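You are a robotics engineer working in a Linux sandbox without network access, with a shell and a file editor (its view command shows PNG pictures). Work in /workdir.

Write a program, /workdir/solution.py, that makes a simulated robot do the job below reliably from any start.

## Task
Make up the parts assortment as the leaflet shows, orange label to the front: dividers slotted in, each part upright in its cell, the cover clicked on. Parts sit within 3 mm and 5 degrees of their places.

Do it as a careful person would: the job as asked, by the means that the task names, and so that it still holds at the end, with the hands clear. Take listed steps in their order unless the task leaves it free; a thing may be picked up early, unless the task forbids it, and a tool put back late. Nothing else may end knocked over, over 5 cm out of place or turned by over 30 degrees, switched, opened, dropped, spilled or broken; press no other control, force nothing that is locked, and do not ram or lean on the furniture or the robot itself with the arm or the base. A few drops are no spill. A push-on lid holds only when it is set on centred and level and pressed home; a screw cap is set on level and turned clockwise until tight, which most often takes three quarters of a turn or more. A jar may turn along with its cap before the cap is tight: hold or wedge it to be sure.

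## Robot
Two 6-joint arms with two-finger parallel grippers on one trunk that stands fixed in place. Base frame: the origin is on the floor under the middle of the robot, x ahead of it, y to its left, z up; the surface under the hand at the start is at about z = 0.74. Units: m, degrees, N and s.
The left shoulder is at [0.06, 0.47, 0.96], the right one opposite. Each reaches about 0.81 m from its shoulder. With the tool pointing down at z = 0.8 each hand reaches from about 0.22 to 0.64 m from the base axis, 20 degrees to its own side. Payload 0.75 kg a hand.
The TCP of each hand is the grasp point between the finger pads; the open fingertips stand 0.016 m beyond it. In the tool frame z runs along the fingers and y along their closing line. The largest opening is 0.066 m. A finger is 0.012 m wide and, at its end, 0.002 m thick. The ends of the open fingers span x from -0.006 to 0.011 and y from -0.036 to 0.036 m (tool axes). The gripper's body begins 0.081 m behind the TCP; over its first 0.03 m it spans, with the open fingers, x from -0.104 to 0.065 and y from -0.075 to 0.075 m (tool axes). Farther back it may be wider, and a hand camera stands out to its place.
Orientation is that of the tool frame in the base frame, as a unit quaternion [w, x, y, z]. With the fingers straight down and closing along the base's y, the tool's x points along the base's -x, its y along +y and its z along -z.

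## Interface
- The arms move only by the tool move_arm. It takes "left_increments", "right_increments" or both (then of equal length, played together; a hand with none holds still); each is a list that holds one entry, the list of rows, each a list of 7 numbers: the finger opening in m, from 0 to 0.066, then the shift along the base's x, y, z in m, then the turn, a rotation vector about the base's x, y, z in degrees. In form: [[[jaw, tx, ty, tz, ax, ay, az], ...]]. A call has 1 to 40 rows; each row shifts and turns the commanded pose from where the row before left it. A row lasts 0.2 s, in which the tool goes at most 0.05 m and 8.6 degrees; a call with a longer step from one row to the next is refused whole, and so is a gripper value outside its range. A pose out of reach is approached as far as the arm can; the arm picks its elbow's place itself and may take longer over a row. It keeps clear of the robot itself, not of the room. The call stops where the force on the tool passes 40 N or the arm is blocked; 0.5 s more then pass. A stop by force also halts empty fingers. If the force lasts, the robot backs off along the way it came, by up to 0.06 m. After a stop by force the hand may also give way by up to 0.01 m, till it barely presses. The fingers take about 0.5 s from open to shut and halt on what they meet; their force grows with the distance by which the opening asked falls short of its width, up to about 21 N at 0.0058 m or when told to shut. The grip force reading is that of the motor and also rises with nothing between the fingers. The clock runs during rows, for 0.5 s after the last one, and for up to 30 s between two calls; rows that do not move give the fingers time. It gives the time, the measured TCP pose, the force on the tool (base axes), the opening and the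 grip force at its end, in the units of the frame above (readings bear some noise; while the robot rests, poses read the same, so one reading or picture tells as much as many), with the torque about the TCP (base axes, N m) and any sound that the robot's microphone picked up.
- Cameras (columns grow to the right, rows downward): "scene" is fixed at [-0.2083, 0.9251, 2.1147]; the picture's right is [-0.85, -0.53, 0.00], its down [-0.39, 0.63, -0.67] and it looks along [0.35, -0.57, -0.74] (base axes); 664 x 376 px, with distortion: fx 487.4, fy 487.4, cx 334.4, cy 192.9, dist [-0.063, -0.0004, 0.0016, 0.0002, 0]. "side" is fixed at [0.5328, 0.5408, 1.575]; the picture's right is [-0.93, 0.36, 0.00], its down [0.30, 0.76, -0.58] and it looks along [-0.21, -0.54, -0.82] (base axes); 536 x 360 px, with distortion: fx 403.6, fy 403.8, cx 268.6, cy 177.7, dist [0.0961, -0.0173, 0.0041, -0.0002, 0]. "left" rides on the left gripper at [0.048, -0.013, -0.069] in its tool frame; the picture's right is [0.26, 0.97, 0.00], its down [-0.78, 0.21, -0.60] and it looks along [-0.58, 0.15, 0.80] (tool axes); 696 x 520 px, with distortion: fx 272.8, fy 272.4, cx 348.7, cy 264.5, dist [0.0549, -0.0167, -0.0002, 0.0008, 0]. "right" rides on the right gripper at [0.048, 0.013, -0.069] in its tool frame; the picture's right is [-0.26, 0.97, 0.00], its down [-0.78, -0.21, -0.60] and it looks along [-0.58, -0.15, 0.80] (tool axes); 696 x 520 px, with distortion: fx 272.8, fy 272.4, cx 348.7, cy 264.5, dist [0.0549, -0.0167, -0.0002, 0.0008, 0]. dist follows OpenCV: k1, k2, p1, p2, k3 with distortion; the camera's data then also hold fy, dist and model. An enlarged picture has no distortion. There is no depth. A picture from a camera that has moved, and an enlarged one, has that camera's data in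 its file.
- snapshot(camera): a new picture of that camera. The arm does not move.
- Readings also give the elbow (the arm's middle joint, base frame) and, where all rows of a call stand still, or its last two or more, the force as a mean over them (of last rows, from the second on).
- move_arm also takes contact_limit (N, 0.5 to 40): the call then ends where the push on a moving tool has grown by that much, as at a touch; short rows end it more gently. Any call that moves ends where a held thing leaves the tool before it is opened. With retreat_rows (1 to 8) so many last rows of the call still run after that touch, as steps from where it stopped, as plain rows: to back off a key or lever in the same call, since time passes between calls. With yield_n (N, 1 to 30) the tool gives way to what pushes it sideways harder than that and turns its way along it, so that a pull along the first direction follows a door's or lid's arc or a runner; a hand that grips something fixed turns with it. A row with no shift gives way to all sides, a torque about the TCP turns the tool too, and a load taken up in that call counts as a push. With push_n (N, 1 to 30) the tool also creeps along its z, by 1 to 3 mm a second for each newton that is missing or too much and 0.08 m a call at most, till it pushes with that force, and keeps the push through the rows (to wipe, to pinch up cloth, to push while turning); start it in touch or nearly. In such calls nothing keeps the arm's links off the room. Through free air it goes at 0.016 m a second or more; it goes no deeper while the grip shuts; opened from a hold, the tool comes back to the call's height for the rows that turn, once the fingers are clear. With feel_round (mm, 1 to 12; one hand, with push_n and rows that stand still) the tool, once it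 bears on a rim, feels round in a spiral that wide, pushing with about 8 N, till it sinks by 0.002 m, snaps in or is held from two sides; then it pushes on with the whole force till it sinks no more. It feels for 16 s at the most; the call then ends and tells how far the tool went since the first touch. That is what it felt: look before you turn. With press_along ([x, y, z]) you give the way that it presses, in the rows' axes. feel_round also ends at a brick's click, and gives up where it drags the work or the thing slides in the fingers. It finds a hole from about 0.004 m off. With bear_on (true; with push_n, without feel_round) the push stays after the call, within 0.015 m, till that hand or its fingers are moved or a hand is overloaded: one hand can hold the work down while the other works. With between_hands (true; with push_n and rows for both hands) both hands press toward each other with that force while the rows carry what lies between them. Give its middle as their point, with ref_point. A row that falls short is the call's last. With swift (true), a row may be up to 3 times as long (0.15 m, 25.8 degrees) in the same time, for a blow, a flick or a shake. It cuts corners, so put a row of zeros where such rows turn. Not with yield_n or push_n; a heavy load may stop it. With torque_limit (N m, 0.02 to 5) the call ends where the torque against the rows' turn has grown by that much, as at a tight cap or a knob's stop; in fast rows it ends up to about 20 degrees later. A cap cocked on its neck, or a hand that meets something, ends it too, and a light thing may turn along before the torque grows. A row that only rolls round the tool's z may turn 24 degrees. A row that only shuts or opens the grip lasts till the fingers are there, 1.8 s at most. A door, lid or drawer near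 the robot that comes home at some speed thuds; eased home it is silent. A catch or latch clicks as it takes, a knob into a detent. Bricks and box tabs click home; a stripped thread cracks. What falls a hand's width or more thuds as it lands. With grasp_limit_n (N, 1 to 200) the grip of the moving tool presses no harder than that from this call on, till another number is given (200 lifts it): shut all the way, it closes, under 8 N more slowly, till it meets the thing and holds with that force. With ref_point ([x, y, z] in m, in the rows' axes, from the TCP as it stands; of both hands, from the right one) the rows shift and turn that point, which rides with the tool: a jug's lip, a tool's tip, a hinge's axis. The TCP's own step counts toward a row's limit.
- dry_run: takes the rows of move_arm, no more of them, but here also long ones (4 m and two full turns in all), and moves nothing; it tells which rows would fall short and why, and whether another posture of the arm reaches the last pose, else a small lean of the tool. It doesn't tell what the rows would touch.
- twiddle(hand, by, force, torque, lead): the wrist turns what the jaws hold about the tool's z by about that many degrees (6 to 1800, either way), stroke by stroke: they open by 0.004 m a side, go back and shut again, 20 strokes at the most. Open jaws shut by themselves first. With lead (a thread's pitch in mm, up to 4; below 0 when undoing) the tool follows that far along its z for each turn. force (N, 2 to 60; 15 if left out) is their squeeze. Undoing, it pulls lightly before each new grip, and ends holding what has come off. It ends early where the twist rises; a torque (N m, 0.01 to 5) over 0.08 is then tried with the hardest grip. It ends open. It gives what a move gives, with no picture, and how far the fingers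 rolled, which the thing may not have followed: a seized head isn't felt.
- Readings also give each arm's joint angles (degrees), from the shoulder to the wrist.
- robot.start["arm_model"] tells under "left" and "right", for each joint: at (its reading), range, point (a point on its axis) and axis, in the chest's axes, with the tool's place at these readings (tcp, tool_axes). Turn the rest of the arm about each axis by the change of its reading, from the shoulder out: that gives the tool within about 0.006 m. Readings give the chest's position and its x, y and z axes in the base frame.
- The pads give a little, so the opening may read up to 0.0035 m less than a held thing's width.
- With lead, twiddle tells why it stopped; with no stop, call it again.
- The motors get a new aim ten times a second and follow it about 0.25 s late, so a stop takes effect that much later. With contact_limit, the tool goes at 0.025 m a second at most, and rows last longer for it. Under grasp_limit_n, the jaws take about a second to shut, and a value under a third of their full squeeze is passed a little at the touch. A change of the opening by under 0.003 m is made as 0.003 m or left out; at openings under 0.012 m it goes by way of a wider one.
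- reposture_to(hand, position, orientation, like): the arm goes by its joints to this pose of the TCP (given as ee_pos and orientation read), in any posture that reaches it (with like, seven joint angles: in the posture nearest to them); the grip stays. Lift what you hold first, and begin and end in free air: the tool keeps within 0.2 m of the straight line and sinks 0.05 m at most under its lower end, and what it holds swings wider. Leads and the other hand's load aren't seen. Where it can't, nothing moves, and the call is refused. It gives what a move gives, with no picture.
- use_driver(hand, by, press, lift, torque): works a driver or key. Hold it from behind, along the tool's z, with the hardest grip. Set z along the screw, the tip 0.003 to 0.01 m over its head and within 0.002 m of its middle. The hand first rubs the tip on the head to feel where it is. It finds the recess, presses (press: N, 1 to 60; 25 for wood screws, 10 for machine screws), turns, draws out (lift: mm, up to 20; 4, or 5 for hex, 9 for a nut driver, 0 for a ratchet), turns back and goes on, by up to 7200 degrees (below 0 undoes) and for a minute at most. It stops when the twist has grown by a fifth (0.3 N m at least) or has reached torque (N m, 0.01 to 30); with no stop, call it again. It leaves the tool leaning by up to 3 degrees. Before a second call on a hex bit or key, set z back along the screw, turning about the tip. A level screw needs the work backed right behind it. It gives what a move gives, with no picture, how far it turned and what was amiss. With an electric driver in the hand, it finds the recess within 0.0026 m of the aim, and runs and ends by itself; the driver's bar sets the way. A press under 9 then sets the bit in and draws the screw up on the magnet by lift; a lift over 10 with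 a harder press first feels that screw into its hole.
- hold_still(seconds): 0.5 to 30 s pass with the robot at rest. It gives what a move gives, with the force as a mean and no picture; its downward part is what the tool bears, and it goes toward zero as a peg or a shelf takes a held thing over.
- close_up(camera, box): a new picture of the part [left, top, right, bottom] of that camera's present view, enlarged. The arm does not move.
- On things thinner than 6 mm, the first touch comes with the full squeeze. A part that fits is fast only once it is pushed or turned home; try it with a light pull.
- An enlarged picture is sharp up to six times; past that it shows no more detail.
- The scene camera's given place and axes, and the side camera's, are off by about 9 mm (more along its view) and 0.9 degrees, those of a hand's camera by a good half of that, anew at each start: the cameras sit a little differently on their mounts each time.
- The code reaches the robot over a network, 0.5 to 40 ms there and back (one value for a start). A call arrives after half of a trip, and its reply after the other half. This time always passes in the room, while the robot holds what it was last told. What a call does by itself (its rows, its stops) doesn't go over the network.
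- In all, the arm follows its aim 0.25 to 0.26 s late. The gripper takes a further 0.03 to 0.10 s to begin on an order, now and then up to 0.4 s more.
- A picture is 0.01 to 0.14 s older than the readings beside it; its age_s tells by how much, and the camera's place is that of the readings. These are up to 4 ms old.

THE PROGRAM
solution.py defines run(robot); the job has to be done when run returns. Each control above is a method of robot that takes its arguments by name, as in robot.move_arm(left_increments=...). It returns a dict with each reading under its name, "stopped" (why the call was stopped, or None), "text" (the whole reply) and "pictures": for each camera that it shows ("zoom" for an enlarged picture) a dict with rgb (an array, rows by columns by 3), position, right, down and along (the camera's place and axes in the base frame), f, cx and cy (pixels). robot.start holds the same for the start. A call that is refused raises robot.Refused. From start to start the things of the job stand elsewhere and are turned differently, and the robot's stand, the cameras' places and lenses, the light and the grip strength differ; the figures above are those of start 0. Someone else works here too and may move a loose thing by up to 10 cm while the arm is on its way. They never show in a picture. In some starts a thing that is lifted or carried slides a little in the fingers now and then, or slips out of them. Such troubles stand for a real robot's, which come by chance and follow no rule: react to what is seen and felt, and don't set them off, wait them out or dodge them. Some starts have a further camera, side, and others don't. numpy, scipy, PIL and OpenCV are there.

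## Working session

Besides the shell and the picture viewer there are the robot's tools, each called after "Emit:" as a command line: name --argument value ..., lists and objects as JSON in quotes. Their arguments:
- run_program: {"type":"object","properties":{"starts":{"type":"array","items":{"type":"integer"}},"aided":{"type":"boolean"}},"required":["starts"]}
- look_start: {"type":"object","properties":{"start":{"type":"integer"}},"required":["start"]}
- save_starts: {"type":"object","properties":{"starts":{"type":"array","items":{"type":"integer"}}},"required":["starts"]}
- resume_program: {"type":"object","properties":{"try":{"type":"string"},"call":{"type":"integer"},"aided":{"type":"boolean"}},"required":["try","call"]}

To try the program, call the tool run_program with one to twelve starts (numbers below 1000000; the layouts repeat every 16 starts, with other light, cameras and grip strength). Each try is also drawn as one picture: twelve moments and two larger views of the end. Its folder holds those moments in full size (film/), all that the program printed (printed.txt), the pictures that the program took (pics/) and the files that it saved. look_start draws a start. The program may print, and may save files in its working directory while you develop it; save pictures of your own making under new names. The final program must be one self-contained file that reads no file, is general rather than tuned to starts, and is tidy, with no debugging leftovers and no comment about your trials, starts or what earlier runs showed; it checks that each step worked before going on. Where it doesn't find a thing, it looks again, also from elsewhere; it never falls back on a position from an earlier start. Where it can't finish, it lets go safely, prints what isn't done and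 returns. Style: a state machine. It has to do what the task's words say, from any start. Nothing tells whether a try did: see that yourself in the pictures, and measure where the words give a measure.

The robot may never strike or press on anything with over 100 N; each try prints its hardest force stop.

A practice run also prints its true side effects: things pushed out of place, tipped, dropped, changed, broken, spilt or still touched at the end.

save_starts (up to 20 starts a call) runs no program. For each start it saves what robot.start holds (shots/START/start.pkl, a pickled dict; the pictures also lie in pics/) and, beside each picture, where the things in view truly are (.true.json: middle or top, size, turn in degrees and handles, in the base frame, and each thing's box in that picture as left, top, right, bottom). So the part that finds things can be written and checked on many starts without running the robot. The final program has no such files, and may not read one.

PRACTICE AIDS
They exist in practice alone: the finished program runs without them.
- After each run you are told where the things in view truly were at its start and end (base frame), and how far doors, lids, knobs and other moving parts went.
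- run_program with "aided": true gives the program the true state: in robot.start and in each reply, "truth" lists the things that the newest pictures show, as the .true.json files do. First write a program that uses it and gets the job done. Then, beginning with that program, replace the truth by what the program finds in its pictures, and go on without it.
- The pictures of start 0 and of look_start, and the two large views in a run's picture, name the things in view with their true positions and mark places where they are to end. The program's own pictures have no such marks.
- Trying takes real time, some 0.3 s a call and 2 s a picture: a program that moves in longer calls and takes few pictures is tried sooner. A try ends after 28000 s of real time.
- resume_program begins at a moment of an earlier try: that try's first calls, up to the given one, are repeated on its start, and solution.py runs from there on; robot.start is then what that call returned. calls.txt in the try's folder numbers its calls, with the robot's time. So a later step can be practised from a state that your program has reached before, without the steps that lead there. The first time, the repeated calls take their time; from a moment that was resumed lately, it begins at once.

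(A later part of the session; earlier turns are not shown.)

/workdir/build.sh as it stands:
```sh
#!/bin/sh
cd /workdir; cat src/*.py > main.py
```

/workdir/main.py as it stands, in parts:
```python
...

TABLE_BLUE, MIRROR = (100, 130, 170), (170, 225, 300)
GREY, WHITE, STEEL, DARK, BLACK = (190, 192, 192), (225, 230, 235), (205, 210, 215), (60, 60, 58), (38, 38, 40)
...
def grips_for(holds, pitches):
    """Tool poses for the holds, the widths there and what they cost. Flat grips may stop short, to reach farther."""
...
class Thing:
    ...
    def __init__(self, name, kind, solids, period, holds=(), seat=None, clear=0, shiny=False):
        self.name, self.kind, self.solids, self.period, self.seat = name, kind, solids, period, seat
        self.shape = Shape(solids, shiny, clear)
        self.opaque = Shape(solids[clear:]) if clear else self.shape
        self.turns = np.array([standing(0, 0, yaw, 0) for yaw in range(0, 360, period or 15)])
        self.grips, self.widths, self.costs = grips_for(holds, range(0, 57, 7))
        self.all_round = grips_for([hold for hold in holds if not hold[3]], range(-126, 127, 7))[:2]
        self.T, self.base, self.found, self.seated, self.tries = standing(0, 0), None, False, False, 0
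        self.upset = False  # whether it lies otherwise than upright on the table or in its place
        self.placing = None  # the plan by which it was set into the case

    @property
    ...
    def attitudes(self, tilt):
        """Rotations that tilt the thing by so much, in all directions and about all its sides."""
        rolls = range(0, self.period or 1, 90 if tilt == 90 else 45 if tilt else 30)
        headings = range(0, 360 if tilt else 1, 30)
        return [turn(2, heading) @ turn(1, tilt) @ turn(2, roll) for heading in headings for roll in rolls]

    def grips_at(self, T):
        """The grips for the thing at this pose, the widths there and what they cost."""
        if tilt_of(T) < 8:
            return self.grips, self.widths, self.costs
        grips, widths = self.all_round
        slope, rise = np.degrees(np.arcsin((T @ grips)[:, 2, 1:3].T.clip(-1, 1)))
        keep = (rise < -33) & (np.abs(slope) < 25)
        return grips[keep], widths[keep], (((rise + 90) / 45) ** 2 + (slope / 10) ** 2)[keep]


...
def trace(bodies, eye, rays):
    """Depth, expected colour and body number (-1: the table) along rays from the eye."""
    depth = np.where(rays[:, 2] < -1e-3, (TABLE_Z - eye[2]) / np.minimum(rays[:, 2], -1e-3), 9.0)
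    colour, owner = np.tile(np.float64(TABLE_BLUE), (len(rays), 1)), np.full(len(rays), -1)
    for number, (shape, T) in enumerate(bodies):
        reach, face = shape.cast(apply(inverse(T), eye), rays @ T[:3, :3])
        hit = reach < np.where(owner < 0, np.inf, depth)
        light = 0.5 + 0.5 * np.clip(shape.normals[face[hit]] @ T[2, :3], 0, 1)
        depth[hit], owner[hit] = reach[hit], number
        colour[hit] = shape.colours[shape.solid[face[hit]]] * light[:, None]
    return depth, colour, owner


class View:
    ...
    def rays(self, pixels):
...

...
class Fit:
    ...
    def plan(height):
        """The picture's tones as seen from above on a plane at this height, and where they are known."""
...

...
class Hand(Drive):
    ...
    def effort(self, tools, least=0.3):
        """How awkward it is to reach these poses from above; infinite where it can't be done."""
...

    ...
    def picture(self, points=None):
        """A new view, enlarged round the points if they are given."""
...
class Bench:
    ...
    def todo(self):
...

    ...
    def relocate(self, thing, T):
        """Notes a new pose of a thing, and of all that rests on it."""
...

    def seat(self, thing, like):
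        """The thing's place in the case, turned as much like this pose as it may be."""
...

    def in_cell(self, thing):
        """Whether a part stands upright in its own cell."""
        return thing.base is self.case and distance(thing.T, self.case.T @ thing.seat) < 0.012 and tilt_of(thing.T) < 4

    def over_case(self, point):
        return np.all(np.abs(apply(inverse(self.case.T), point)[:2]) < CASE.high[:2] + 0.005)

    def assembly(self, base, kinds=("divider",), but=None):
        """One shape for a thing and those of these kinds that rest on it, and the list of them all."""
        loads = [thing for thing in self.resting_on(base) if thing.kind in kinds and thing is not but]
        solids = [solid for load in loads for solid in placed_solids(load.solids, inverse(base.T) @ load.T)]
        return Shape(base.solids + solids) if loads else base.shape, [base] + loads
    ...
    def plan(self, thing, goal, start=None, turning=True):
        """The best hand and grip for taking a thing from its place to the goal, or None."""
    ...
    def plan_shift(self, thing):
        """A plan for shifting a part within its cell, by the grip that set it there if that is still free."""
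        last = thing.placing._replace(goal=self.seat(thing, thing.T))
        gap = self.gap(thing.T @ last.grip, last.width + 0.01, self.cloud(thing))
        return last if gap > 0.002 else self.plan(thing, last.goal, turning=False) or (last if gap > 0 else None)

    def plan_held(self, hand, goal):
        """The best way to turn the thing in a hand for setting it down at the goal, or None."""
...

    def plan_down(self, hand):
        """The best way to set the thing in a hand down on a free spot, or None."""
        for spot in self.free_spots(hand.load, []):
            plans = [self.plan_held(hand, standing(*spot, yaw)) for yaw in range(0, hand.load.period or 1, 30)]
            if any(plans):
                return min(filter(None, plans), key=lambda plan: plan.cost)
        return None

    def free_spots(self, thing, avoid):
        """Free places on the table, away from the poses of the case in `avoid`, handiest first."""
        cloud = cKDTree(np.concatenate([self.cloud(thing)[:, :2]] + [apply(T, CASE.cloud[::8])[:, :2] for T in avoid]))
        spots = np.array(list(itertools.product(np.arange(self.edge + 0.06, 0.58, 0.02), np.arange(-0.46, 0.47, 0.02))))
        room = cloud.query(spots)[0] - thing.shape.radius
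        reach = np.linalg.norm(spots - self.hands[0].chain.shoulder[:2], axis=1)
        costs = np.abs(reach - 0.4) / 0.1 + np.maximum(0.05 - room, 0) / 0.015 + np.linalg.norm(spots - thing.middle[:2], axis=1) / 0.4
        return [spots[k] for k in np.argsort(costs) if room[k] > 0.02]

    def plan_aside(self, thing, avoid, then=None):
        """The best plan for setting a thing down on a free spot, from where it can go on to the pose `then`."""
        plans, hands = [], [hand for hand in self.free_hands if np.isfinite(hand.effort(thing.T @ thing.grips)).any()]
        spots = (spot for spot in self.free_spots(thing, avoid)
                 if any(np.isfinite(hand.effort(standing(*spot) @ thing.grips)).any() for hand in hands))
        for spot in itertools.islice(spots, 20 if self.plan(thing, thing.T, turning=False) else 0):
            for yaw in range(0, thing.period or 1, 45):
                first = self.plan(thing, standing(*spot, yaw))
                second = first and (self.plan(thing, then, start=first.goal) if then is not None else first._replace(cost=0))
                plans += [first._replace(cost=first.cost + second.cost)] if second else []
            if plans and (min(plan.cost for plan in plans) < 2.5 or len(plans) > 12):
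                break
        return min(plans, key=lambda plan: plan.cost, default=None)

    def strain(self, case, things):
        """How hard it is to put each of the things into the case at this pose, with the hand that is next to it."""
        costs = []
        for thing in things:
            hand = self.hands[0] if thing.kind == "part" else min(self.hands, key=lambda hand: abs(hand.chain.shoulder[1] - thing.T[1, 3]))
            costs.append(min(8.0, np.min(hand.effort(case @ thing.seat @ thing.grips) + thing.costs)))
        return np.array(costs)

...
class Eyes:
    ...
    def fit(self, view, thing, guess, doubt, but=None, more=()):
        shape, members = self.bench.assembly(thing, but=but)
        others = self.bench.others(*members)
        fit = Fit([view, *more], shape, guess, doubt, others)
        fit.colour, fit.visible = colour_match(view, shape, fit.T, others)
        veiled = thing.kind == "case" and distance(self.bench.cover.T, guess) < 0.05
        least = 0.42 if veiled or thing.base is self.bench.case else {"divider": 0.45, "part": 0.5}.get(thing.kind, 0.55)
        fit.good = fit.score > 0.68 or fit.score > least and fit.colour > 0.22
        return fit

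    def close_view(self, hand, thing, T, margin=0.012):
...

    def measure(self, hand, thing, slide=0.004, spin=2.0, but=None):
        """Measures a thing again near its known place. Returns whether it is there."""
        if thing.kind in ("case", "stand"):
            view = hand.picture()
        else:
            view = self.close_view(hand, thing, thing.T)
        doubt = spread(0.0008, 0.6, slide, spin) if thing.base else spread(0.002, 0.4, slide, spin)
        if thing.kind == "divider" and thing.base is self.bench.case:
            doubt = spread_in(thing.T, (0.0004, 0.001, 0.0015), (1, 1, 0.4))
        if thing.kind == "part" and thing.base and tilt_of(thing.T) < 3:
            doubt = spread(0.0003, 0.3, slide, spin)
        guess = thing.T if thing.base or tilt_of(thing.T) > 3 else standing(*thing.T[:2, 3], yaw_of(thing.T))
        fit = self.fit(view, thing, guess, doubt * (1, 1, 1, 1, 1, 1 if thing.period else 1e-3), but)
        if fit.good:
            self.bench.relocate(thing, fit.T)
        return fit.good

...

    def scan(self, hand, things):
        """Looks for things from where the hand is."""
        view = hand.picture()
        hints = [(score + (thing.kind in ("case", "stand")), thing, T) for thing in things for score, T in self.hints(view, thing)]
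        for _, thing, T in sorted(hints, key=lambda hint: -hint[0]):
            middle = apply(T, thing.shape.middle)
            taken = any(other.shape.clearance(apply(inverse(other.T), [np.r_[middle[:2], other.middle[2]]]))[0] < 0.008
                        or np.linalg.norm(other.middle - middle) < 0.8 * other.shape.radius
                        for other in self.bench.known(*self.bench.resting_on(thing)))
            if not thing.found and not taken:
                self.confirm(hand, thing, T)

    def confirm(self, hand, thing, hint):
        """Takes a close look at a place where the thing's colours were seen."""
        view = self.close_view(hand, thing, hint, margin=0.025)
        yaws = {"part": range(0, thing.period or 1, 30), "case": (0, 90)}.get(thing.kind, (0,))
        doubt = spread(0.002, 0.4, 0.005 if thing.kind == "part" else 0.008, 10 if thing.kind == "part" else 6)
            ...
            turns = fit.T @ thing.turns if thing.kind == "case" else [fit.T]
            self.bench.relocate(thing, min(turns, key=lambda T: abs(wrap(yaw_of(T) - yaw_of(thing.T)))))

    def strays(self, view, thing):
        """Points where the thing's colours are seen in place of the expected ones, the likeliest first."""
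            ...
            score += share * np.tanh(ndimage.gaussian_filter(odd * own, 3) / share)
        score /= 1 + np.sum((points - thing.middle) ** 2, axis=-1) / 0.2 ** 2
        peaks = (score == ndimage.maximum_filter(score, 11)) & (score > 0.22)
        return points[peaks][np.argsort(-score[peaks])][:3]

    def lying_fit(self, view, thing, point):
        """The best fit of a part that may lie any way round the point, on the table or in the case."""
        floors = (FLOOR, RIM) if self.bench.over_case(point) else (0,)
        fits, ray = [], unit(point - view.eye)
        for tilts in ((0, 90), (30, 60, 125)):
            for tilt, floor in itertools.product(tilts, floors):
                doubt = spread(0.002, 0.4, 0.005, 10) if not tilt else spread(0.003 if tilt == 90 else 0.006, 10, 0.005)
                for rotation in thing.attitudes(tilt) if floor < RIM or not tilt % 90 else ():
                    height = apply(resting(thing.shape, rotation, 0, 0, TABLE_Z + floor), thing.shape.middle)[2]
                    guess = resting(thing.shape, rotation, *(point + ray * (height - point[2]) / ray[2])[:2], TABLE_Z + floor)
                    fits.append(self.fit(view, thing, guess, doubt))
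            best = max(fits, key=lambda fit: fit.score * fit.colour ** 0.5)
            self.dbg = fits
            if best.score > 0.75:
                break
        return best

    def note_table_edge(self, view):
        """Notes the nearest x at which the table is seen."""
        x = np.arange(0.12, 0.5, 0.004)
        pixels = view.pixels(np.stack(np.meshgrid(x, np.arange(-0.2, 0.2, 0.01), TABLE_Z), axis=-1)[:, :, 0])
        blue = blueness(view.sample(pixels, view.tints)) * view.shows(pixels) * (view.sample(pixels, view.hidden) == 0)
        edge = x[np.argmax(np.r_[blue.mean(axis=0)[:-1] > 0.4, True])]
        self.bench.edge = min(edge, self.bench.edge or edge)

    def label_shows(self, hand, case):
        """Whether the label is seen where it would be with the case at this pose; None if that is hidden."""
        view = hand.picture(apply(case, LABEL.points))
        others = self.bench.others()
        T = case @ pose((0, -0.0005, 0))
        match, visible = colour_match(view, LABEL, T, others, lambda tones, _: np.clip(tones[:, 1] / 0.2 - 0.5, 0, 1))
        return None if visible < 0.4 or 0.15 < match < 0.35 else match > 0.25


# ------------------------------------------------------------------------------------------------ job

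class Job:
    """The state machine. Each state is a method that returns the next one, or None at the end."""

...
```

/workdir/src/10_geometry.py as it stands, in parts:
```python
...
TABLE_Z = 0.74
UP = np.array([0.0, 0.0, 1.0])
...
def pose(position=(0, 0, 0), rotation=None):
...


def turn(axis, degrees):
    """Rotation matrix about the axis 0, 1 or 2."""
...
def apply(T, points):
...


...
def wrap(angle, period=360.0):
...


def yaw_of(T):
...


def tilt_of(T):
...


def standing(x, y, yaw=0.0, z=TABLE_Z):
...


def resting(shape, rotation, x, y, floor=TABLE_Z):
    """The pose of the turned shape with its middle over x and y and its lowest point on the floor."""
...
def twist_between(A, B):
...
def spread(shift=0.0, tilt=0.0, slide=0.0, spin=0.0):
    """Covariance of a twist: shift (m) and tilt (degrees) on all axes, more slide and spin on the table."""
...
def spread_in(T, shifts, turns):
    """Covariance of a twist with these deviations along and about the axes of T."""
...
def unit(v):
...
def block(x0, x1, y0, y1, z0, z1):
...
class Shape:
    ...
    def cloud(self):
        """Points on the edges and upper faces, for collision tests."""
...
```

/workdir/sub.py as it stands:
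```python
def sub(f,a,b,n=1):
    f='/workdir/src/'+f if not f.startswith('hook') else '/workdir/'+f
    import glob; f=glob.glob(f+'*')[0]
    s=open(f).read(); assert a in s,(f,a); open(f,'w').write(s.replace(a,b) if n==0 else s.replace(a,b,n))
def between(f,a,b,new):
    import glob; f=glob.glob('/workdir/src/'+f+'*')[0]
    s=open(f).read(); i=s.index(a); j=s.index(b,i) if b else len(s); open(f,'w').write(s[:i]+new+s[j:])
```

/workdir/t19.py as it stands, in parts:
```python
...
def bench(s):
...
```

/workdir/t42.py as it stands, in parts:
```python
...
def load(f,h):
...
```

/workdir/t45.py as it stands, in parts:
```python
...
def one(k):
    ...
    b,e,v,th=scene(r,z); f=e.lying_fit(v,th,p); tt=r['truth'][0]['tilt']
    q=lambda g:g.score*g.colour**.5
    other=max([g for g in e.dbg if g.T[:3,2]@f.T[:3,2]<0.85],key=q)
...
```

```bash
cd /workdir && cat ex6.py | head -70; cat src/35_search.py | sed -n 1,78p
```

```text
# drop the remaining parts (tilted on the table, upright over the case), then take pictures of them
import hook,pickle,os,json
from hook import M,L,np,things
def shot(w): return dict(rgb=w.rgb,f=w.focal[0],fy=w.focal[1],cx=w.centre[0],cy=w.centre[1],position=w.camera[:3,3],right=w.camera[:3,0],down=w.camera[:3,1],along=w.camera[:3,2],tool=w.fingers[1])
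def entry(robot):
    job=M.Job(robot); st=job.find_case; n=4+int(robot.start['left_ee_pos'][0]*1e4)%3
    while st and not (st==job.choose and sum(t.seated for t in job.bench.steps)>=n): st=st()
    b=job.bench; rng=np.random.default_rng(int(robot.start['time_s']*10)); out=[]
    parts=[t for t in b.todo if t.kind=='part']; rng.shuffle(parts); oncase=0
    for k,th in enumerate(parts):
        over=k%3==1
        if over: goal=b.case.T@M.standing(*rng.uniform(-.06,.06,2),rng.uniform(0,360),0.06); goal[2,3]=max(b.top(t) for t in b.resting_on(b.case))+0.016
        else:
            sp=b.free_spots(th,[]); sp=sp[int(rng.integers(min(40,len(sp))))]; goal=M.standing(*sp,rng.uniform(0,360),0.80)
        job.plan=b.plan(th,goal); 
        if not job.plan: continue
        h=job.plan.hand; goal=job.plan.goal
        if not (job.approach() and job.grasp()): continue
        job.take_up(); h.line(M.lifted(h.tool,0.04)); tool=goal@M.inverse(h.hold)
        if not over:
            for a in rng.permutation([-55,55,-45,45]):
                T=tool@M.pose(M.PAD,M.turn(1,a))@M.pose(-M.PAD)
                if h.margin(T)>3 and b.gap(T,0.06,b.cloud(th))>0.005: tool=T; break
        job.go(h,tool); last=th.T.copy(); h.set_jaw(0.066,rows=8); h.load=None; h.line(M.lifted(h.tool,0.04))
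        tt=[t for t in things(robot.snapshot(camera='scene'))+things(robot.snapshot(camera=h.side)) if th.name.split()[-1] in t['name'] and (th.name.split()[0] in t['name'])]
        L('DROP',th.name,over,hook.ps(last),tt[:1])
        th.T=last; th.found=False; rec=dict(name=th.name,over=over,last=last,truth=tt[:1],world=[(t.name,t.T,t.found,t.base and t.base.name) for t in b.things],edge=b.edge,views=[])
        c=np.array(tt[0]['centre']) if tt else th.middle
        v=job.eyes.best_vantage(np.r_[th.middle[:2],0.77],0.27)
        if v: job.go(*v); rec['wide']=shot(v[0].picture())
        for h2 in b.hands:
            for away in (0.18,0.22):
                T=job.eyes.vantage(h2,c+rng.normal(0,.004,3),away)
                if T is not None:
                    job.go(h2,T); rec['views'].append((shot(h2.picture()),shot(h2.picture(c+M.block(-.045,.045,-.045,.045,-.03,.03))))); break
        out.append(rec); th.T=M.pose(c-th.shape.middle); th.found=True; th.base=b.case if over else None
        pickle.dump(out,open('drops.pkl','wb'))
    for rec in out: th=[t for t in parts if t.name==rec['name']][0]; th.T=rec['last']; th.found=False; th.base=None
    job.go(b.hands[0],M.lookout(b.hands[0],M.HOME)); hook.save(job)
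def run(robot): hook.run(robot,entry)


def likeness(seen, wanted):
    """How well tones match, from 0 to 1. Hue counts most, as shadow and glare change brightness and saturation."""
    miss, vivid = seen - wanted, np.linalg.norm(wanted[..., 1:], axis=-1)
    paler = np.sum(miss[..., 1:] * unit(wanted[..., 1:]), axis=-1) ** 2
    hue = np.sum(miss[..., 1:] ** 2, axis=-1) - paler
    return np.exp(-0.5 * (miss[..., 0] ** 2 / 0.4 ** 2 + paler / (0.15 + 0.4 * vivid) ** 2 + hue / (0.15 + 0.05 * vivid) ** 2))


def blueness(tones):
    """How much tones look like the table's, in light or in shadow."""
    return np.clip(-tones[..., 1] / 0.15 - 0.3, 0, 1) * np.clip(2 - np.abs(tones[..., 2]) / 0.15, 0, 1)


def haziness(tones, _):
    """How much tones look like the table's, seen through the cover."""
    return np.clip(2 - np.abs(tones[..., 1] + 0.175) / 0.055, 0, 1)


def colour_match(view, shape, T, others=(), judge=likeness):
    """The share of the shape's visible surface that has the expected colour, and the share that is visible."""
    corners = np.clip(view.pixels(apply(T, shape.points)), -view.size / 2, 1.5 * view.size)
    pixels = np.stack(np.meshgrid(*np.linspace(corners.min(axis=0), corners.max(axis=0), 40).T), axis=-1)
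    rays = view.rays(pixels.reshape(-1, 2))
    whole = np.isfinite(shape.cast(apply(inverse(T), view.eye), rays @ T[:3, :3])[0])
    _, colour, owner = trace([(shape, T), *others], view.eye, rays)
    seen = (owner == 0) & view.shows(pixels).ravel()
    if not seen.any():
        return 0.0, 0.0
    match = judge(view.sample(pixels, view.tints).reshape(-1, 3)[seen], opponent(colour[seen]))
    glaring = view.sample(pixels, view.rgb).reshape(-1, 3)[seen].min(axis=1) > 235
    match[glaring & (colour[seen].min(axis=1) > 150)] = 0.9
    return match.mean(), seen.sum() / max(whole.sum(), 1)


def suggestions(view, shape, attitudes, area, most=3):
    """Where in the area (x0, x1, y0, y1) the shape's colours are seen with the table round them.

    The attitudes are the poses to try. Returns pairs of a score and a pose, the best first.
    """
    step = 0.003 if shape.radius < 0.06 else 0.005
    xy = np.stack(np.meshgrid(np.arange(*area[:2], step), np.arange(*area[2:], step), indexing="ij"), axis=-1)

    @functools.cache
    def plan(height):
        """The picture's tones as seen from above on a plane at this height, and where they are known."""
        pixels = view.pixels(np.dstack([xy, np.full(xy.shape[:2], height)]))
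        return view.sample(pixels, view.tints), view.shows(pixels) & (view.sample(pixels, view.hidden) == 0)

    @functools.cache
    def matches(height, colour=None):
        """A map of how well the picture matches a colour, or else the table."""
        tones, shown = plan(height)
        return np.where(shown, likeness(tones, opponent(colour)) if colour else blueness(tones), 0.25).astype(np.float32)

    def mean_over(mask, image):
        return cv2.filter2D(image, -1, np.float32(mask / mask.sum()), borderType=cv2.BORDER_CONSTANT)

    found = []
    for attitude in attitudes:
        points, colours = shape.from_above(attitude[:3, :3], step, margin=0.014)
        on = np.isfinite(points[..., 2])
        height, gap = round(attitude[2, 3] + np.median(points[on, 2]), 3), ndimage.distance_transform_edt(~on) * step
        patches = [(on & (colours == colour).all(axis=2), tuple(colour)) for colour in np.unique(colours[on], axis=0)]
        logs = [np.log(0.05 + mean_over(mask, matches(height, colour))) for mask, colour in patches]
        ring, usual = (gap > 0.004) & (gap < 0.013), opponent(colours[on]).mean(axis=0) - opponent(TABLE_BLUE)
        contrast = (mean_over(on, plan(height)[0]) - mean_over(ring, plan(height)[0])) @ usual / (usual @ usual)
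        score = np.exp(np.average(logs, axis=0, weights=[mask.sum() for mask, _ in patches]))
        score *= (0.3 + 0.7 * mean_over(ring, matches(height))) * np.clip(0.45 + 1.5 * contrast, 0, 1)
        peaks = np.argwhere((score == ndimage.maximum_filter(score, 9)) & (score > 0.25))
        middle = apply(attitude, shape.middle)[:2]
        found += [(score[i, j], shifted(attitude, np.r_[xy[i, j] - middle, 0])) for i, j in peaks]
    best = []
    for score, T in sorted(found, key=lambda pair: -pair[0]):
        if len(best) < most and all(np.linalg.norm(apply(T, shape.middle) - apply(B, shape.middle)) > 0.03 for _, B in best):
            best.append((score, T))
    return best
```

```bash
cd /workdir && cat t44.py; cat hook.py
```

```text
import pickle,glob,cv2,numpy as np,main as M,time,sys,os
np.set_printoptions(precision=1,suppress=True,linewidth=200)
class H:
    def __init__(s): s.chain=M.Chain((0.06,0.47,0.96)); s.load=None
def scene(r,d):
    h=H(); b=M.Bench([h]); b.edge=r['edge']
    for t,(n,T,f,base) in zip(b.things,r['world']): t.T,t.found,t.base=T,f,{'case':b.case,'stand':b.stand,None:None}[base]
    v=M.View(d); v.fingers=h.fingers=(M.Shape(M.finger_solids(0.066)),d['tool'])
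    return b,M.Eyes(b),v,[t for t in b.things if t.name==r['name']][0]
R=[(f.split('start')[1][:2].strip('/'),r) for f in sorted(glob.glob('runs/036_*/drops.pkl')) for r in pickle.load(open(f,'rb')) if r['truth'] and r['views'] and 'wide' in r and not('start10' in f and r['over'])]
if __name__=='__main__':
    for n,r in R:
        b,e,v,th=scene(r,r['wide']); t0=time.time(); P=e.strays(v,th); c=np.array(r['truth'][0]['centre']); d=np.linalg.norm((P-c)[:,:2],axis=1)*1e3
        print('%s %s%s t%d n%d'%(n,r['name'][:4],'*'*r['over'],r['truth'][0]['tilt'],len(P)),'rank %d e%.0f s%.2f o%.2f'%(d.argmin(),d.min(),e.dbg[1][d.argmin()],np.r_[np.delete(e.dbg[1],d.argmin()),0].max()) if len(d) else '',end=' | ')
    print(time.time()-t0)
"""dev wrapper: logging round main.py"""
import sys; sys.path.insert(0,'/workdir')
import os
import main as M, numpy as np, pickle, cv2, time, traceback, functools, re
np.set_printoptions(precision=2,suppress=True,linewidth=200)
_log=open('log.txt','a'); os.makedirs('dbg',exist_ok=True)
S=dict(n=0,truth={},job=None,t0=time.time(),fit=0)
def L(*a): print(*a,file=_log,flush=True)
K=np.array([1e3,1e3,1e3,57.3,57.3,57.3])
def things(r): t=r.get('truth') or []; return t if isinstance(t,list) else t['things']
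class Spy:
    def __init__(s,robot): s._r=robot
    def __getattr__(s,k):
        f=getattr(s._r,k)
        if k in('start','Refused'): return f
        def call(**kw):
            r=f(**kw); S['n']+=1; S['last']=r
            if k in('move_arm',):
                side='left' if 'left_increments' in kw else 'right'; F=np.array(r[side+'_contact_force'])
                snd=[l for l in r['text'].split('\n') if re.search('sound|click|thud|heard|microphone',l)]
                if r['stopped'] or snd or 'out of reach' in r['text']: L('   !!',S['n'],r['stopped'],snd,'OOR' if 'out of reach' in r['text'] else '',F)
            return r
        return call
def ps(T): return '(%.1f %.1f %.1f y%.1f t%.1f)'%(*(T[:3,3]*1e3-(0,0,740)),M.yaw_of(T),M.tilt_of(T))
def overlay(view,shape,T,others):
    o=M.Outline(view,shape,T,list(others),800); im=view.rgb[:,:,::-1].copy()
    if len(o.points):
        pl,st=o.candidates(4); ok=(st*np.exp(-.5*(pl/1.5)**2)).max(1)
        for p,k in zip(o.pixels,ok): cv2.circle(im,(int(round(p[0]*16)),int(round(p[1]*16))),14,((0,255,0) if k>0.5 else (0,0,255)),-1,cv2.LINE_AA,4)
    return im
def save(job):
    import zlib
    os.makedirs('state',exist_ok=True); robots=[h.robot for h in job.hands]; cal=job.calibration; own=vars(job).pop('find_case',None)
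    job.calibration=None
    for h in job.hands: h.robot=None
    try: open('state/%03d.z'%S['n'],'wb').write(zlib.compress(pickle.dumps(job),1))
    finally:
        job.calibration=cal
        for h,r in zip(job.hands,robots): h.robot=r
def restore(robot,path=None):
    import zlib
    def when(p):
        d,n=os.path.dirname(os.path.dirname(p)),int(os.path.basename(p)[:3])
        return [float(l.split()[1]) for l in open(d+'/calls.txt') if l.split()[0]==str(n)][0]
    path=path or min(['/workdir/runs/%s/state/%03d.z'%(l.split()[0],int(l.split()[1])) for l in open('/workdir/RESUME')],key=lambda p:abs(when(p)-robot.start['time_s']))
    job=pickle.loads(zlib.decompress(open(path,'rb').read())); S['n']=int(os.path.basename(path)[:3]); S['job']=job
    for h in job.hands: h.robot=robot
    fresh=M.Bench(job.hands)
    for old,new in zip(job.bench.things,fresh.things):
        for k,v in vars(new).items():
            if k not in vars(old) or k in('grips','widths','costs','all_round','shape','opaque','solids'): setattr(old,k,v)
    for old,new in((job.bench,fresh),(job.eyes,M.Eyes(job.bench))):
        for k,v in vars(new).items(): vars(old).setdefault(k,v)
    job.find_case=job.choose
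    return job
def install(verbose=True):
    rx0=M.Hand.relax
    def relax(self):
        T=self.tool; r=rx0(self); L('   relax',S['n'],'moved',(M.twist_between(T,self.tool)*K)[:3]); return r
    M.Hand.relax=relax
    fit0=M.Eyes.fit
    def fit(self,view,thing,guess,doubt,*a,**k):
        f=fit0(self,view,thing,guess,doubt,*a,**k); S['fit']+=1; who=sys._getframe(1).f_code.co_name.replace('fit_round','load')
        if who in('<genexpr>','confirm') and not f.good: return f
        L('   fit',S['n'],who,thing.name,'e%.2f c%.2f v%.2f n%d'%(f.score,f.colour,f.visible,f.points),'OK' if f.good else 'BAD',ps(f.T),'d',M.twist_between(guess,f.T)*K)
        name='dbg/%03d_%s'%(S['n'],thing.name.split()[0]); S['lastfit']=f
        cv2.imwrite(name+'.jpg',np.hstack([overlay(v,f.shape,f.T,f.others) for v in f.views]))
        if not f.good or os.path.exists('/workdir/SAVEALL'):
            pickle.dump(dict(rgb=view.rgb,f=view.focal[0],fy=view.focal[1],cx=view.centre[0],cy=view.centre[1],position=view.camera[:3,3],right=view.camera[:3,0],down=view.camera[:3,1],along=view.camera[:3,2],tool=view.fingers[1],width=2*(np.abs(view.fingers[0].points[:,1]).min()-0.0002),guess=guess,doubt=doubt,T=f.T,name=thing.name,who=who,world=[(t.name,t.T,t.found,t.base and t.base.name) for t in self.bench.things]),open(name+'.pkl','wb'))
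        return f
    M.Eyes.fit=fit
    st0=M.Hand.settle
    def settle(self,goal,good,*a,**k):
        ms=[]
        def g(m): ms.append(m); return good(m)
        r=st0(self,goal,g,*a,**k); L('   settle',S['n'],r,' '.join('[%.1f %.1f %.1f|%.1f]'%tuple((m*K)[[0,1,2,5]]) for m in ms)); return r
    M.Hand.settle=settle
    tr0=M.Hand.trim
    def trim(self,goal,*a,**k):
        S['trim']=(goal,[]); r=tr0(self,goal,*a,**k); L('   trim',S['n'],r,' '.join('[%.1f %.1f %.1f]'%tuple((m*K)[:3]) for m in S.pop('trim')[1]+[M.twist_between(self.tool@self.hold,goal)])); return r
    M.Hand.trim=trim
    ln0=M.Hand.line
    def line(self,*goals,**k):
        if 'trim' in S: S['trim'][1].append(M.twist_between(self.tool@self.hold,S['trim'][0]))
        r=ln0(self,*goals,**k)
        if k.get('free') is False or r: L('   line',S['n'],r,'miss',M.twist_between(self.tool,goals[-1])*K,'F',self.read('contact_force'),'w',self.width)
        return r
    M.Hand.line=line
    sj0=M.Hand.set_jaw
    def set_jaw(self,o,*a,**k):
        T=self.tool; r=sj0(self,o,*a,**k); L('   jaw',S['n'],'%.1f -> %.1f'%(o*1e3,self.width*1e3),'moved',(M.twist_between(T,self.tool)*K)[:3]); return r
    M.Hand.set_jaw=set_jaw
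    so0=M.Job.stands_over
    def stands_over(self,th):
        r=so0(self,th); L('   over %.1f'%(r*1e3),'miss',M.twist_between(self.plan.goal,th.T)*K); return r
    M.Job.stands_over=stands_over
    def wrapstate(name):
        f=getattr(M.Job,name)
        @functools.wraps(f)
        def g(self,*a,**k):
            p=self.plan; S['job']=self; t=(self.bench.todo+[None])[0]
            if name=='choose': save(self)
            if name in('pick','drag','adjust'): L(name.upper(),S['n'],'t%d'%(time.time()-S['t0']),p.thing.name,p.hand.side,'pitch %.0f'%(180-M.tilt_of(p.thing.T@p.grip)),'cost %.1f'%p.cost,ps(p.thing.T),'->',ps(p.goal))
            elif name not in('check_fit','check_part','choose'): L(' '+name,S['n'],'t%d'%(time.time()-S['t0']))
            r=f(self,*a,**k)
            if name in('check_fit','check_part'): L('  CHECK',t.name,t.seated,(M.twist_between(self.bench.seat(t,t.T),t.T)*K).round(1))
            if name=='calibrate':
                for h in self.hands: L('  cal',h.side,np.degrees(h.errors[:6]),h.errors[6:9]*1e3,h.errors[9:]*K,[round(float(s['score']),2) for s in self.calibration.sightings if s['hand'] is h])
            if name=='read_label': L('  case',ps(self.case.T),'edge',self.bench.edge)
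            return r
        setattr(M.Job,name,g)
    for n in [n for n in vars(M.Job) if not n.startswith('_') and n not in('run','go','travel','other','stands_over','hover','missing','holds','let_go','fail','grasp','approach','take_up','take_aim','push_home')]: wrapstate(n)
CELL={'silver':(-55,51),'red':(0,51),'yellow':(55,51),'green':(-55,0),'copper':(0,0),'pink':(55,0),'gold':(-55,-51),'cream':(0,-51),'fluted':(55,-51),'clear':(0,0)}
def verdict(robot):
    ts={}
    for cam in ('scene','left','right'):
        r=robot.snapshot(camera=cam); tt=things(r)
        if len(tt)>len(ts): ts=tt
    if not ts: return
    c=[t for t in ts if 'case' in t['name']][0]; C=M.standing(*c['centre'][:2],c['yaw']); out=['case %s %s'%(c['centre'],c['yaw'])]; worst=0
    for t in ts:
        k=t['name'].split()[0]; p=M.apply(M.inverse(C),t['centre'])[:2]*1e3
        if k in('grey','divider'): continue
        w=CELL.get(k) or ((0,25.5*np.sign(p[1])) if k=='long' else (27.5*np.sign(p[0]),0)); e=np.linalg.norm(p-w)
        yaw=M.wrap(t['yaw']-c['yaw']-(90 if k=='short' else 0),180) if k in('silver','pink','yellow','gold','clear','long','short') else 0
        z=t['foot_top_z'][0]*1e3-740-(12 if k=='clear' else 4); bad=e>2.9 or abs(yaw)>4 or t['tilt']>3 or abs(z)>1.5; worst+=bad
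        out.append('%s%s:%.1f'%('BAD ' if bad else '',k,e)+('/%d/%.0f/t%d'%(yaw,z,t['tilt']) if bad else '')); S.setdefault('err',[]).append((k,*(M.apply(M.inverse(M.standing(0,0,-c['yaw'],0)),np.r_[p-w,0])[:2]).round(1).tolist()))
    L('VERDICT','FAIL' if worst or len(ts)<16 or abs(M.wrap(c['yaw']+90))>10 else 'PASS',len(ts),*out); L('ERR',S['err'])
def run(robot,entry=None):
    install()
    try: (entry or M.run)(Spy(robot))
    except Exception: L(traceback.format_exc()); print('CRASH')
    L('END',S['n'],'calls',S['fit'],'fits %.0fs real %.0fs cpu'%(time.time()-S['t0'],time.process_time()),S['job'] and S['job'].trouble)
    verdict(robot)
```

```bash
cd /workdir && cat > /tmp/e1.py <<'EOF'
from sub import *
sub('20','TABLE_BLUE, MIRROR = (100, 130, 170), (170, 225, 300)','TABLE_BLUE, CEILING = (100, 130, 170), (160, 145, 125)\nMIRROR = (170, 225, 300)  # polished metal that mirrors the table')
sub('30','''        light = 0.5 + 0.5 * np.clip(shape.normals[face[hit]] @ T[2, :3], 0, 1)
        depth[hit], owner[hit] = reach[hit], number
        colour[hit] = shape.colours[shape.solid[face[hit]]] * light[:, None]
''','''        normals, paint = shape.normals[face[hit]] @ T[:3, :3].T, shape.colours[shape.solid[face[hit]]]
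        mirrored = rays[hit, 2] - 2 * np.sum(rays[hit] * normals, axis=1) * normals[:, 2]
        paint = np.where(((paint == MIRROR).all(axis=1) & (mirrored > 0))[:, None], CEILING, paint)
        depth[hit], owner[hit] = reach[hit], number
        colour[hit] = paint * (0.5 + 0.5 * np.clip(normals[:, 2:], 0, 1))
''')
sub('70','''            best = max(fits, key=lambda fit: fit.score * fit.colour ** 0.5)
''','''                    fits[-1].merit = fits[-1].score * fits[-1].colour ** 0.5 * {0: 1.2, 90: 1.1}.get(tilt, 1)
            best = max(fits, key=lambda fit: fit.merit)
''')
EOF
python3 /tmp/e1.py && sh build.sh && sed -i 's/q=lambda g:g.score\*g.colour\*\*.5/q=lambda g:g.merit/' t45.py && python3 - <<'EOF'
from t44 import *
print([(k,r['name'][:4],r['truth'][0]['tilt'],r['over']) for k,(n,r) in enumerate(R) if r['name'][:4] in('silv','gree')])
EOF
```

```text
[(1, 'silv', 90, False), (8, 'gree', 87, False), (10, 'silv', 0, False), (13, 'gree', 87, True), (14, 'silv', 90, False), (21, 'gree', 0, True), (22, 'silv', 90, False), (30, 'gree', 0, True), (31, 'silv', 90, False), (40, 'gree', 87, False), (43, 'silv', 90, False)]
```

```bash
cd /workdir && OMP_NUM_THREADS=1 python3 t45.py 1 8 10 13 14 21 22 30 31 40 43
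```

```text
1 silv t90/97 e0.43 c0.61 z1 (2nd t82 e0.36 c0.42) 47s | 8 gree t87/89 e0.64 c0.65 z0 (2nd t38 e0.33 c0.42) 13s | 10 silv t0/0 e0.91 c0.67 z0 (2nd t51 e0.63 c0.67) 8s | 13 gree* t87/84 e0.57 c0.65 z-11 (2nd t98 e0.58 c0.39) 21s | 14 silv t90/91 e0.56 c0.79 z3 (2nd t90 e0.30 c0.62) 44s | 21 gree* t0/0 e0.55 c0.70 z-1 (2nd t39 e0.47 c0.67) 17s | 22 silv t90/93 e0.57 c0.79 z3 (2nd t104 e0.25 c0.70) 52s | 30 gree* t0/0 e0.55 c0.69 z-4 (2nd t42 e0.46 c0.66) 17s | 31 silv t90/94 e0.49 c0.75 z4 (2nd t106 e0.32 c0.67) 46s | 40 gree t87/89 e0.62 c0.63 z-0 (2nd t37 e0.38 c0.41) 13s | 43 silv t90/90 e0.42 c0.64 z0 (2nd t96 e0.45 c0.65) 46s
```

View /workdir/my/m.png

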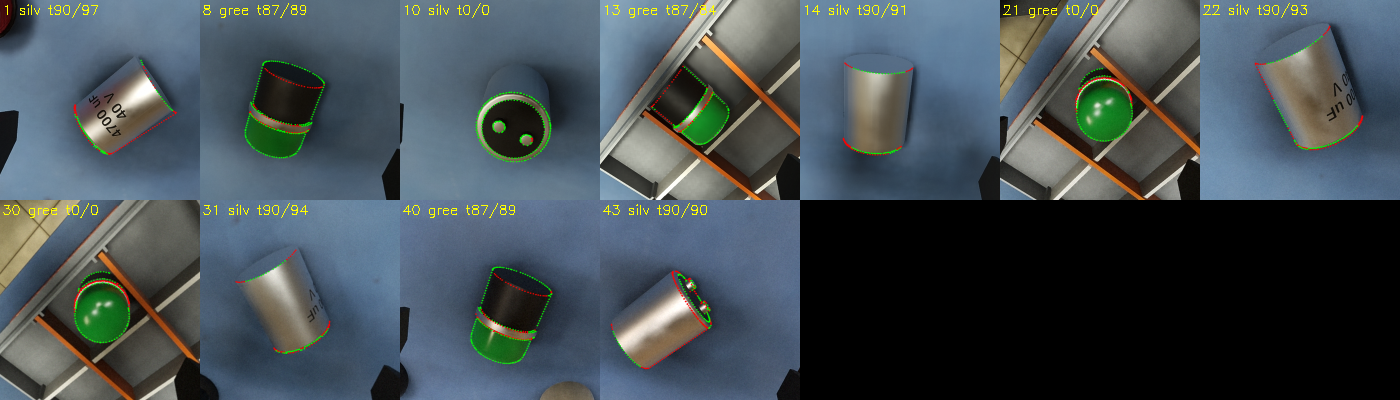

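```bash
cd /workdir && cat > /tmp/e2.py <<'EOF'
from sub import *
# ---- things
sub('20','''        self.all_round = grips_for([hold for hold in holds if not hold[3]], range(-126, 127, 7))[:2]
        self.T, self.base, self.found, self.seated, self.tries = standing(0, 0), None, False, False, 0
        self.upset = False  # whether it lies otherwise than upright on the table or in its place
        self.placing = None  # the plan by which it was set into the case
''','''        self.all_round = grips_for([hold for hold in holds if not hold[3]], range(-126, 127, 7))[:2]
        self.T, self.base, self.found, self.seated = standing(0, 0), None, False, False
        self.upset = False  # whether it has fallen, and is not yet seen upright again
        self.placing, self.tries, self.shifts = None, 0, 0  # the plan that set it into the case; grips and corrections so far
''')
sub('20','''        if tilt_of(T) < 8:
            return self.grips, self.widths, self.costs
        grips, widths = self.all_round
        slope, rise = np.degrees(np.arcsin((T @ grips)[:, 2, 1:3].T.clip(-1, 1)))
        keep = (rise < -33) & (np.abs(slope) < 25)
        return grips[keep], widths[keep], (((rise + 90) / 45) ** 2 + (slope / 10) ** 2)[keep]
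''','''        if tilt_of(T) < 8 or self.kind != "part":
            return self.grips, self.widths, self.costs
        grips, widths = self.all_round
        slope, rise = np.degrees(np.arcsin((T @ grips)[:, 2, 1:3].T.clip(-1, 1)))
        keep, shorts = (rise < -33) & (np.abs(slope) < 25), (0, 0.006, 0.012) if self.base else (0,)
        costs = (((rise + 90) / 45) ** 2 + (slope / 10) ** 2)[keep]
        return [np.concatenate(column) for column in zip(*(
            (grips[keep] @ pose(-short * UP), widths[keep], costs + 500 * short) for short in shorts))]

    def rests(self, spot, lying):
        """The poses in which the thing may rest on a spot of the table."""
        return [resting(self.shape, rotation, *spot, TABLE_Z) for rotation in self.attitudes(90 * lying)]
''')
# ---- bench
between('60','    def in_cell(','    def over_case(','''    def in_cell(self, thing):
        """Whether a part stands upright in its own cell, about as it should."""
        miss = twist_between(thing.T, self.seat(thing, thing.T))
        return thing.base is self.case and not thing.upset and np.linalg.norm(miss[:3]) < 0.012 and np.linalg.norm(miss[3:]) < 0.22

    def astray(self):
        """The parts that have fallen over, or into the case before their turn."""
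        return [thing for thing in self.todo if thing.kind == "part" and (
            thing.upset or thing.base and thing is not self.todo[0] and not self.in_cell(thing))]

''')
sub('60','''        last = thing.placing._replace(goal=self.seat(thing, thing.T))
        gap = self.gap(thing.T @ last.grip, last.width + 0.01, self.cloud(thing))
        return last if gap > 0.002 else self.plan(thing, last.goal, turning=False) or (last if gap > 0 else None)
''','''        goal = self.seat(thing, thing.T)
        last = thing.placing and thing.placing._replace(goal=goal)
        gap = self.gap(thing.T @ last.grip, last.width + 0.01, self.cloud(thing)) if last else 0
        return last if gap > 0.002 else self.plan(thing, goal, turning=False) or (last if gap > 0 else None)
''')
between('60','    def plan_down(','    def free_spots(','''    def plan_down(self, hand):
        """The best way to set the thing in a hand down on a free spot, upright if it can be; or None."""
        for lying, spot in itertools.product((False, True), self.free_spots(hand.load, [])[:150:2]):
            plans = [self.plan_held(hand, T) for T in hand.load.rests(spot, lying)]
            if any(plans):
                return min(filter(None, plans), key=lambda plan: plan.cost)
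        return None

''')
between('60','    def plan_aside(','    def strain(','''    def plan_aside(self, thing, avoid=(), then=None, lying=False):
        """The best plan for setting a thing down on a free spot, from where it can go on to the pose `then`.

        A part that is laid down `lying` is laid so that it can be stood up from there.
        """
        plans, takes = [], thing.T @ thing.grips_at(thing.T)[0]
        hands = [hand for hand in self.free_hands if np.isfinite(hand.effort(takes)).any()]
        spots = (spot for spot in self.free_spots(thing, avoid)
                 if any(np.isfinite(hand.effort(standing(*spot) @ thing.grips)).any() for hand in hands))
        for spot in itertools.islice(spots, 20 if self.plan(thing, thing.T, turning=False) else 0):
            goal = standing(*spot) if lying else then
            for first in filter(None, (self.plan(thing, T) for T in thing.rests(spot, lying))):
                second = first._replace(cost=0) if goal is None else self.plan(thing, goal, start=first.goal)
                plans += [first._replace(cost=first.cost + second.cost)] if second else []
            if plans and (min(plan.cost for plan in plans) < 2.5 or len(plans) > 12):
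                break
        return min(plans, key=lambda plan: plan.cost, default=None)

''')
# ---- eyes
sub('70','''        least = 0.42 if veiled or thing.base is self.bench.case else {"divider": 0.45, "part": 0.5}.get(thing.kind, 0.55)
        fit.good = fit.score > 0.68 or fit.score > least and fit.colour > 0.22
''','''        least = 0.42 if veiled or thing.base is self.bench.case else {"divider": 0.45, "part": 0.5}.get(thing.kind, 0.55)
        fit.good = fit.score > 0.68 or fit.score > least and fit.colour > 0.22 or thing.upset and fit.score > 0.35 and fit.colour > 0.45
''')
between('70','        doubt = spread(0.0008, 0.6, slide, spin) if','        if fit.good:\n            self.bench.relocate(thing, fit.T)\n        return fit.good','''        guess, spin = thing.T, spin if thing.period else 0.03 * spin
        if thing.upset:
            doubt = spread_in(guess, [slide] * 3, (3, 3, spin))
        elif not thing.base:
            guess, doubt = standing(*guess[:2, 3], yaw_of(guess)), spread(0.002, 0.4, slide, spin)
        elif thing.kind == "divider" and thing.base is self.bench.case:
            doubt = spread_in(guess, (0.0004, 0.001, 0.0015), (1, 1, 0.4))
        else:
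            doubt = spread(*((0.0003, 0.3) if thing.kind == "part" else (0.0008, 0.6)), slide, spin)
        fit = self.fit(view, thing, guess, doubt, but)
''')
sub('70','''        score /= 1 + np.sum((points - thing.middle) ** 2, axis=-1) / 0.2 ** 2
        peaks = (score == ndimage.maximum_filter(score, 11)) & (score > 0.22)
        return points[peaks][np.argsort(-score[peaks])][:3]
''','''        peaks = (score == ndimage.maximum_filter(score, 11)) & (score > 0.3)
        nearness = 1 / (1 + np.sum((points[peaks] - thing.middle) ** 2, axis=-1) / 0.2 ** 2)
        return points[peaks][np.argsort(-score[peaks] * nearness)][:3]
''')
between('70','    def lying_fit(','    def note_table_edge(','''    def lying_fit(self, view, thing, point):
        """The best fit of a part that may lie any way round the point, on the table or in the case."""
        floors = (FLOOR, RIM) if self.bench.over_case(point) else (0,)
        fits, ray = [], unit(point - view.eye)
        for tilts in ((0, 90), (30, 60, 125, 180)):
            for tilt, floor in itertools.product(tilts, floors):
                doubt = spread(0.002, 0.4, 0.005, 10) if not tilt else spread(0.006 if tilt % 90 else 0.003, 10, 0.005)
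                for rotation in thing.attitudes(tilt) if floor < RIM or not tilt % 90 else ():
                    height = apply(resting(thing.shape, rotation, 0, 0, TABLE_Z + floor), thing.shape.middle)[2]
                    guess = resting(thing.shape, rotation, *(point + ray * (height - point[2]) / ray[2])[:2], TABLE_Z + floor)
                    fit = self.fit(view, thing, guess, doubt)
                    fits.append((fit.score * fit.colour ** 0.5 * {0: 1.2, 90: 1.1}.get(tilt, 1), fit))
            best = max(fits, key=lambda pair: pair[0])[1]
            if best.score > 0.75:
                break
        return best

    def identify(self, hand, thing, point):
        """Takes a close look at a point where a fallen part may be."""
        fit = self.lying_fit(hand.picture(point + block(-0.045, 0.045, -0.045, 0.045, -0.03, 0.03)), thing, point)
        if fit.score > 0.4 and fit.colour > 0.45 and fit.visible > 0.4:
            self.note_fallen(thing, fit.T)

    def find_dropped_cover(self, hand):
        """Looks for the cover below where it left the fingers, where it may lean on the case."""
        cover = self.bench.cover
        guesses = [standing(*cover.T[:2, 3], yaw_of(cover.T), TABLE_Z + z) for z in (0, LEDGE, RIM + 0.015)]
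        view = self.close_view(hand, cover, guesses[1], margin=0.04)
        fit = max((self.fit(view, cover, guess, spread(0.008, tilt, 0.015, 8)) for guess in guesses for tilt in (2, 8)), key=lambda fit: fit.score)
        if fit.score > 0.65:
            self.note_fallen(cover, fit.T)

    def note_fallen(self, thing, T):
        self.bench.relocate(thing, T)
        thing.base = self.bench.case if self.bench.over_case(thing.middle) else None
        thing.upset = tilt_of(T) > 3 or not thing.base and T[2, 3] > TABLE_Z + 0.008

''')
sub('70','''    def scan(self, hand, things):
        """Looks for things from where the hand is."""
        view = hand.picture()
''','''    def scan(self, hand, view, things):
        """Looks for things that stand upright in the view that the hand has just taken."""
''')
sub('70','''            self.bench.relocate(thing, min(turns, key=lambda T: abs(wrap(yaw_of(T) - yaw_of(thing.T)))))
''','''            self.bench.relocate(thing, min(turns, key=lambda T: abs(wrap(yaw_of(T) - yaw_of(thing.T)))))
            thing.upset = False
''')
sub('20','''        headings = range(0, 360 if tilt else 1, 30)''','''        headings = range(0, 360 if tilt % 180 else 1, 30)''')
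sub('20','''90 if tilt == 90 else 45 if tilt else 30)''','''90 if tilt == 90 else 45 if tilt % 180 else 30)''')
EOF
python3 /tmp/e2.py && grep -n "def resting" -A8 src/10_geometry.py; grep -n "def spread" -A6 src/10_geometry.py; grep -n "def standing" -A3 src/10_geometry.py;  grep -n "def yaw_of" -A3 src/10_geometry.py; cat src/40_arm.py | sed -n 60,110p
```

```text
79:def resting(shape, rotation, x, y, floor=TABLE_Z):
80-    """The pose of the turned shape with its middle over x and y and its lowest point on the floor."""
81-    middle = rotation @ shape.middle
82-    return pose((x - middle[0], y - middle[1], floor - np.min(shape.points @ rotation[2])), rotation)
83-
84-
85-def shifted(T, offset):
86-    return pose(offset) @ T
87-
106:def spread(shift=0.0, tilt=0.0, slide=0.0, spin=0.0):
107-    """Covariance of a twist: shift (m) and tilt (degrees) on all axes, more slide and spin on the table."""
108-    flat, about_z = np.hypot(shift, slide), np.hypot(tilt, spin)
109-    return np.diag(np.r_[flat, flat, shift, np.radians([tilt, tilt, about_z])] ** 2)
110-
111-
112:def spread_in(T, shifts, turns):
113-    """Covariance of a twist with these deviations along and about the axes of T."""
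114-    axes = block_diag(T[:3, :3], T[:3, :3])
115-    return axes @ np.diag(np.r_[shifts, np.radians(turns)] ** 2) @ axes.T
116-
117-
118-def distance(A, B):
75:def standing(x, y, yaw=0.0, z=TABLE_Z):
76-    return pose((x, y, z), turn(2, yaw))
77-
78-
67:def yaw_of(T):
68-    return np.degrees(np.arctan2(T[1, 0] - T[0, 1], T[0, 0] + T[1, 1]))
69-
70-
        w, x, y, z = reply[self.side + "_orientation"]
        return pose(reply[self.side + "_ee_pos"], Rotation.from_quat([x, y, z, w]).as_matrix())

    @property
    def joints(self):
        return self.chain.solve(self.tool_reading(self.reply))

    def send(self, commands, **options):
        """Plays commanded poses as rows. Returns why they were cut short, or None."""
        rows = []
        for command in commands:
            step = twist_between(self.command, command)
            step[3:] = np.degrees(step[3:])
            count = int(max(np.linalg.norm(step[:3]) / 0.048, np.linalg.norm(step[3:]) / 8.4)) + 1
            rows += [[float(self.jaw), *(step / count).tolist()]] * count
            self.command = command
        for first in range(0, len(rows), 40):
            self.reply = self.robot.move_arm(**{self.side + "_increments": [rows[first:first + 40]]}, **options)
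            self.snapped |= "heard: snap" in self.reply["text"]
            stopped = self.reply["stopped"] or ("out of reach" if "out of reach" in self.reply["text"] else None)
            if stopped:
                self.command = self.tool_reading(self.reply)
                return stopped
        return None

    def follow(self, path, free=True, **options):
        """Leads the joints through a path. In free air the lag that is left teaches sag and play."""
        start = self.joints
        last, aim, active, commands = start.copy(), self.chain.solve(self.command), np.zeros(6, bool), []
        for joints in path:
            moving = np.abs(joints - last) > (0.04, 0.04, 0.06, 0.15, 0.15, 0.12)
            self.way[moving], last[moving] = np.sign(joints - last)[moving], joints[moving]
            active |= moving
            aim = np.where(active, joints + self.sag + self.way * self.play, aim)
            commands.append(self.chain.forward(aim))
        if free:
            commands += [commands[-1]] * 2 + [self.chain.forward(aim - 0.8 * active * self.way * self.play * (1, 1, 1, 0, 0, 0))]
        stopped = self.send(commands, **options)
        if free and not stopped:
            miss = np.clip(path[-1] - self.joints, -1.5, 1.5) * active
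            self.sag += 0.45 * miss
            self.play[:3] += 0.06 * (miss * self.way)[:3]
        return stopped

    def relax(self):
        """Takes the push off the joints where they stand."""
        return self.send([self.chain.forward(self.joints + self.sag)] * 2)

    def set_jaw(self, opening, rows=2, **options):
        self.jaw = float(np.clip(opening, 0.0, OPEN))
        return self.send([self.command] * rows, **options)
```

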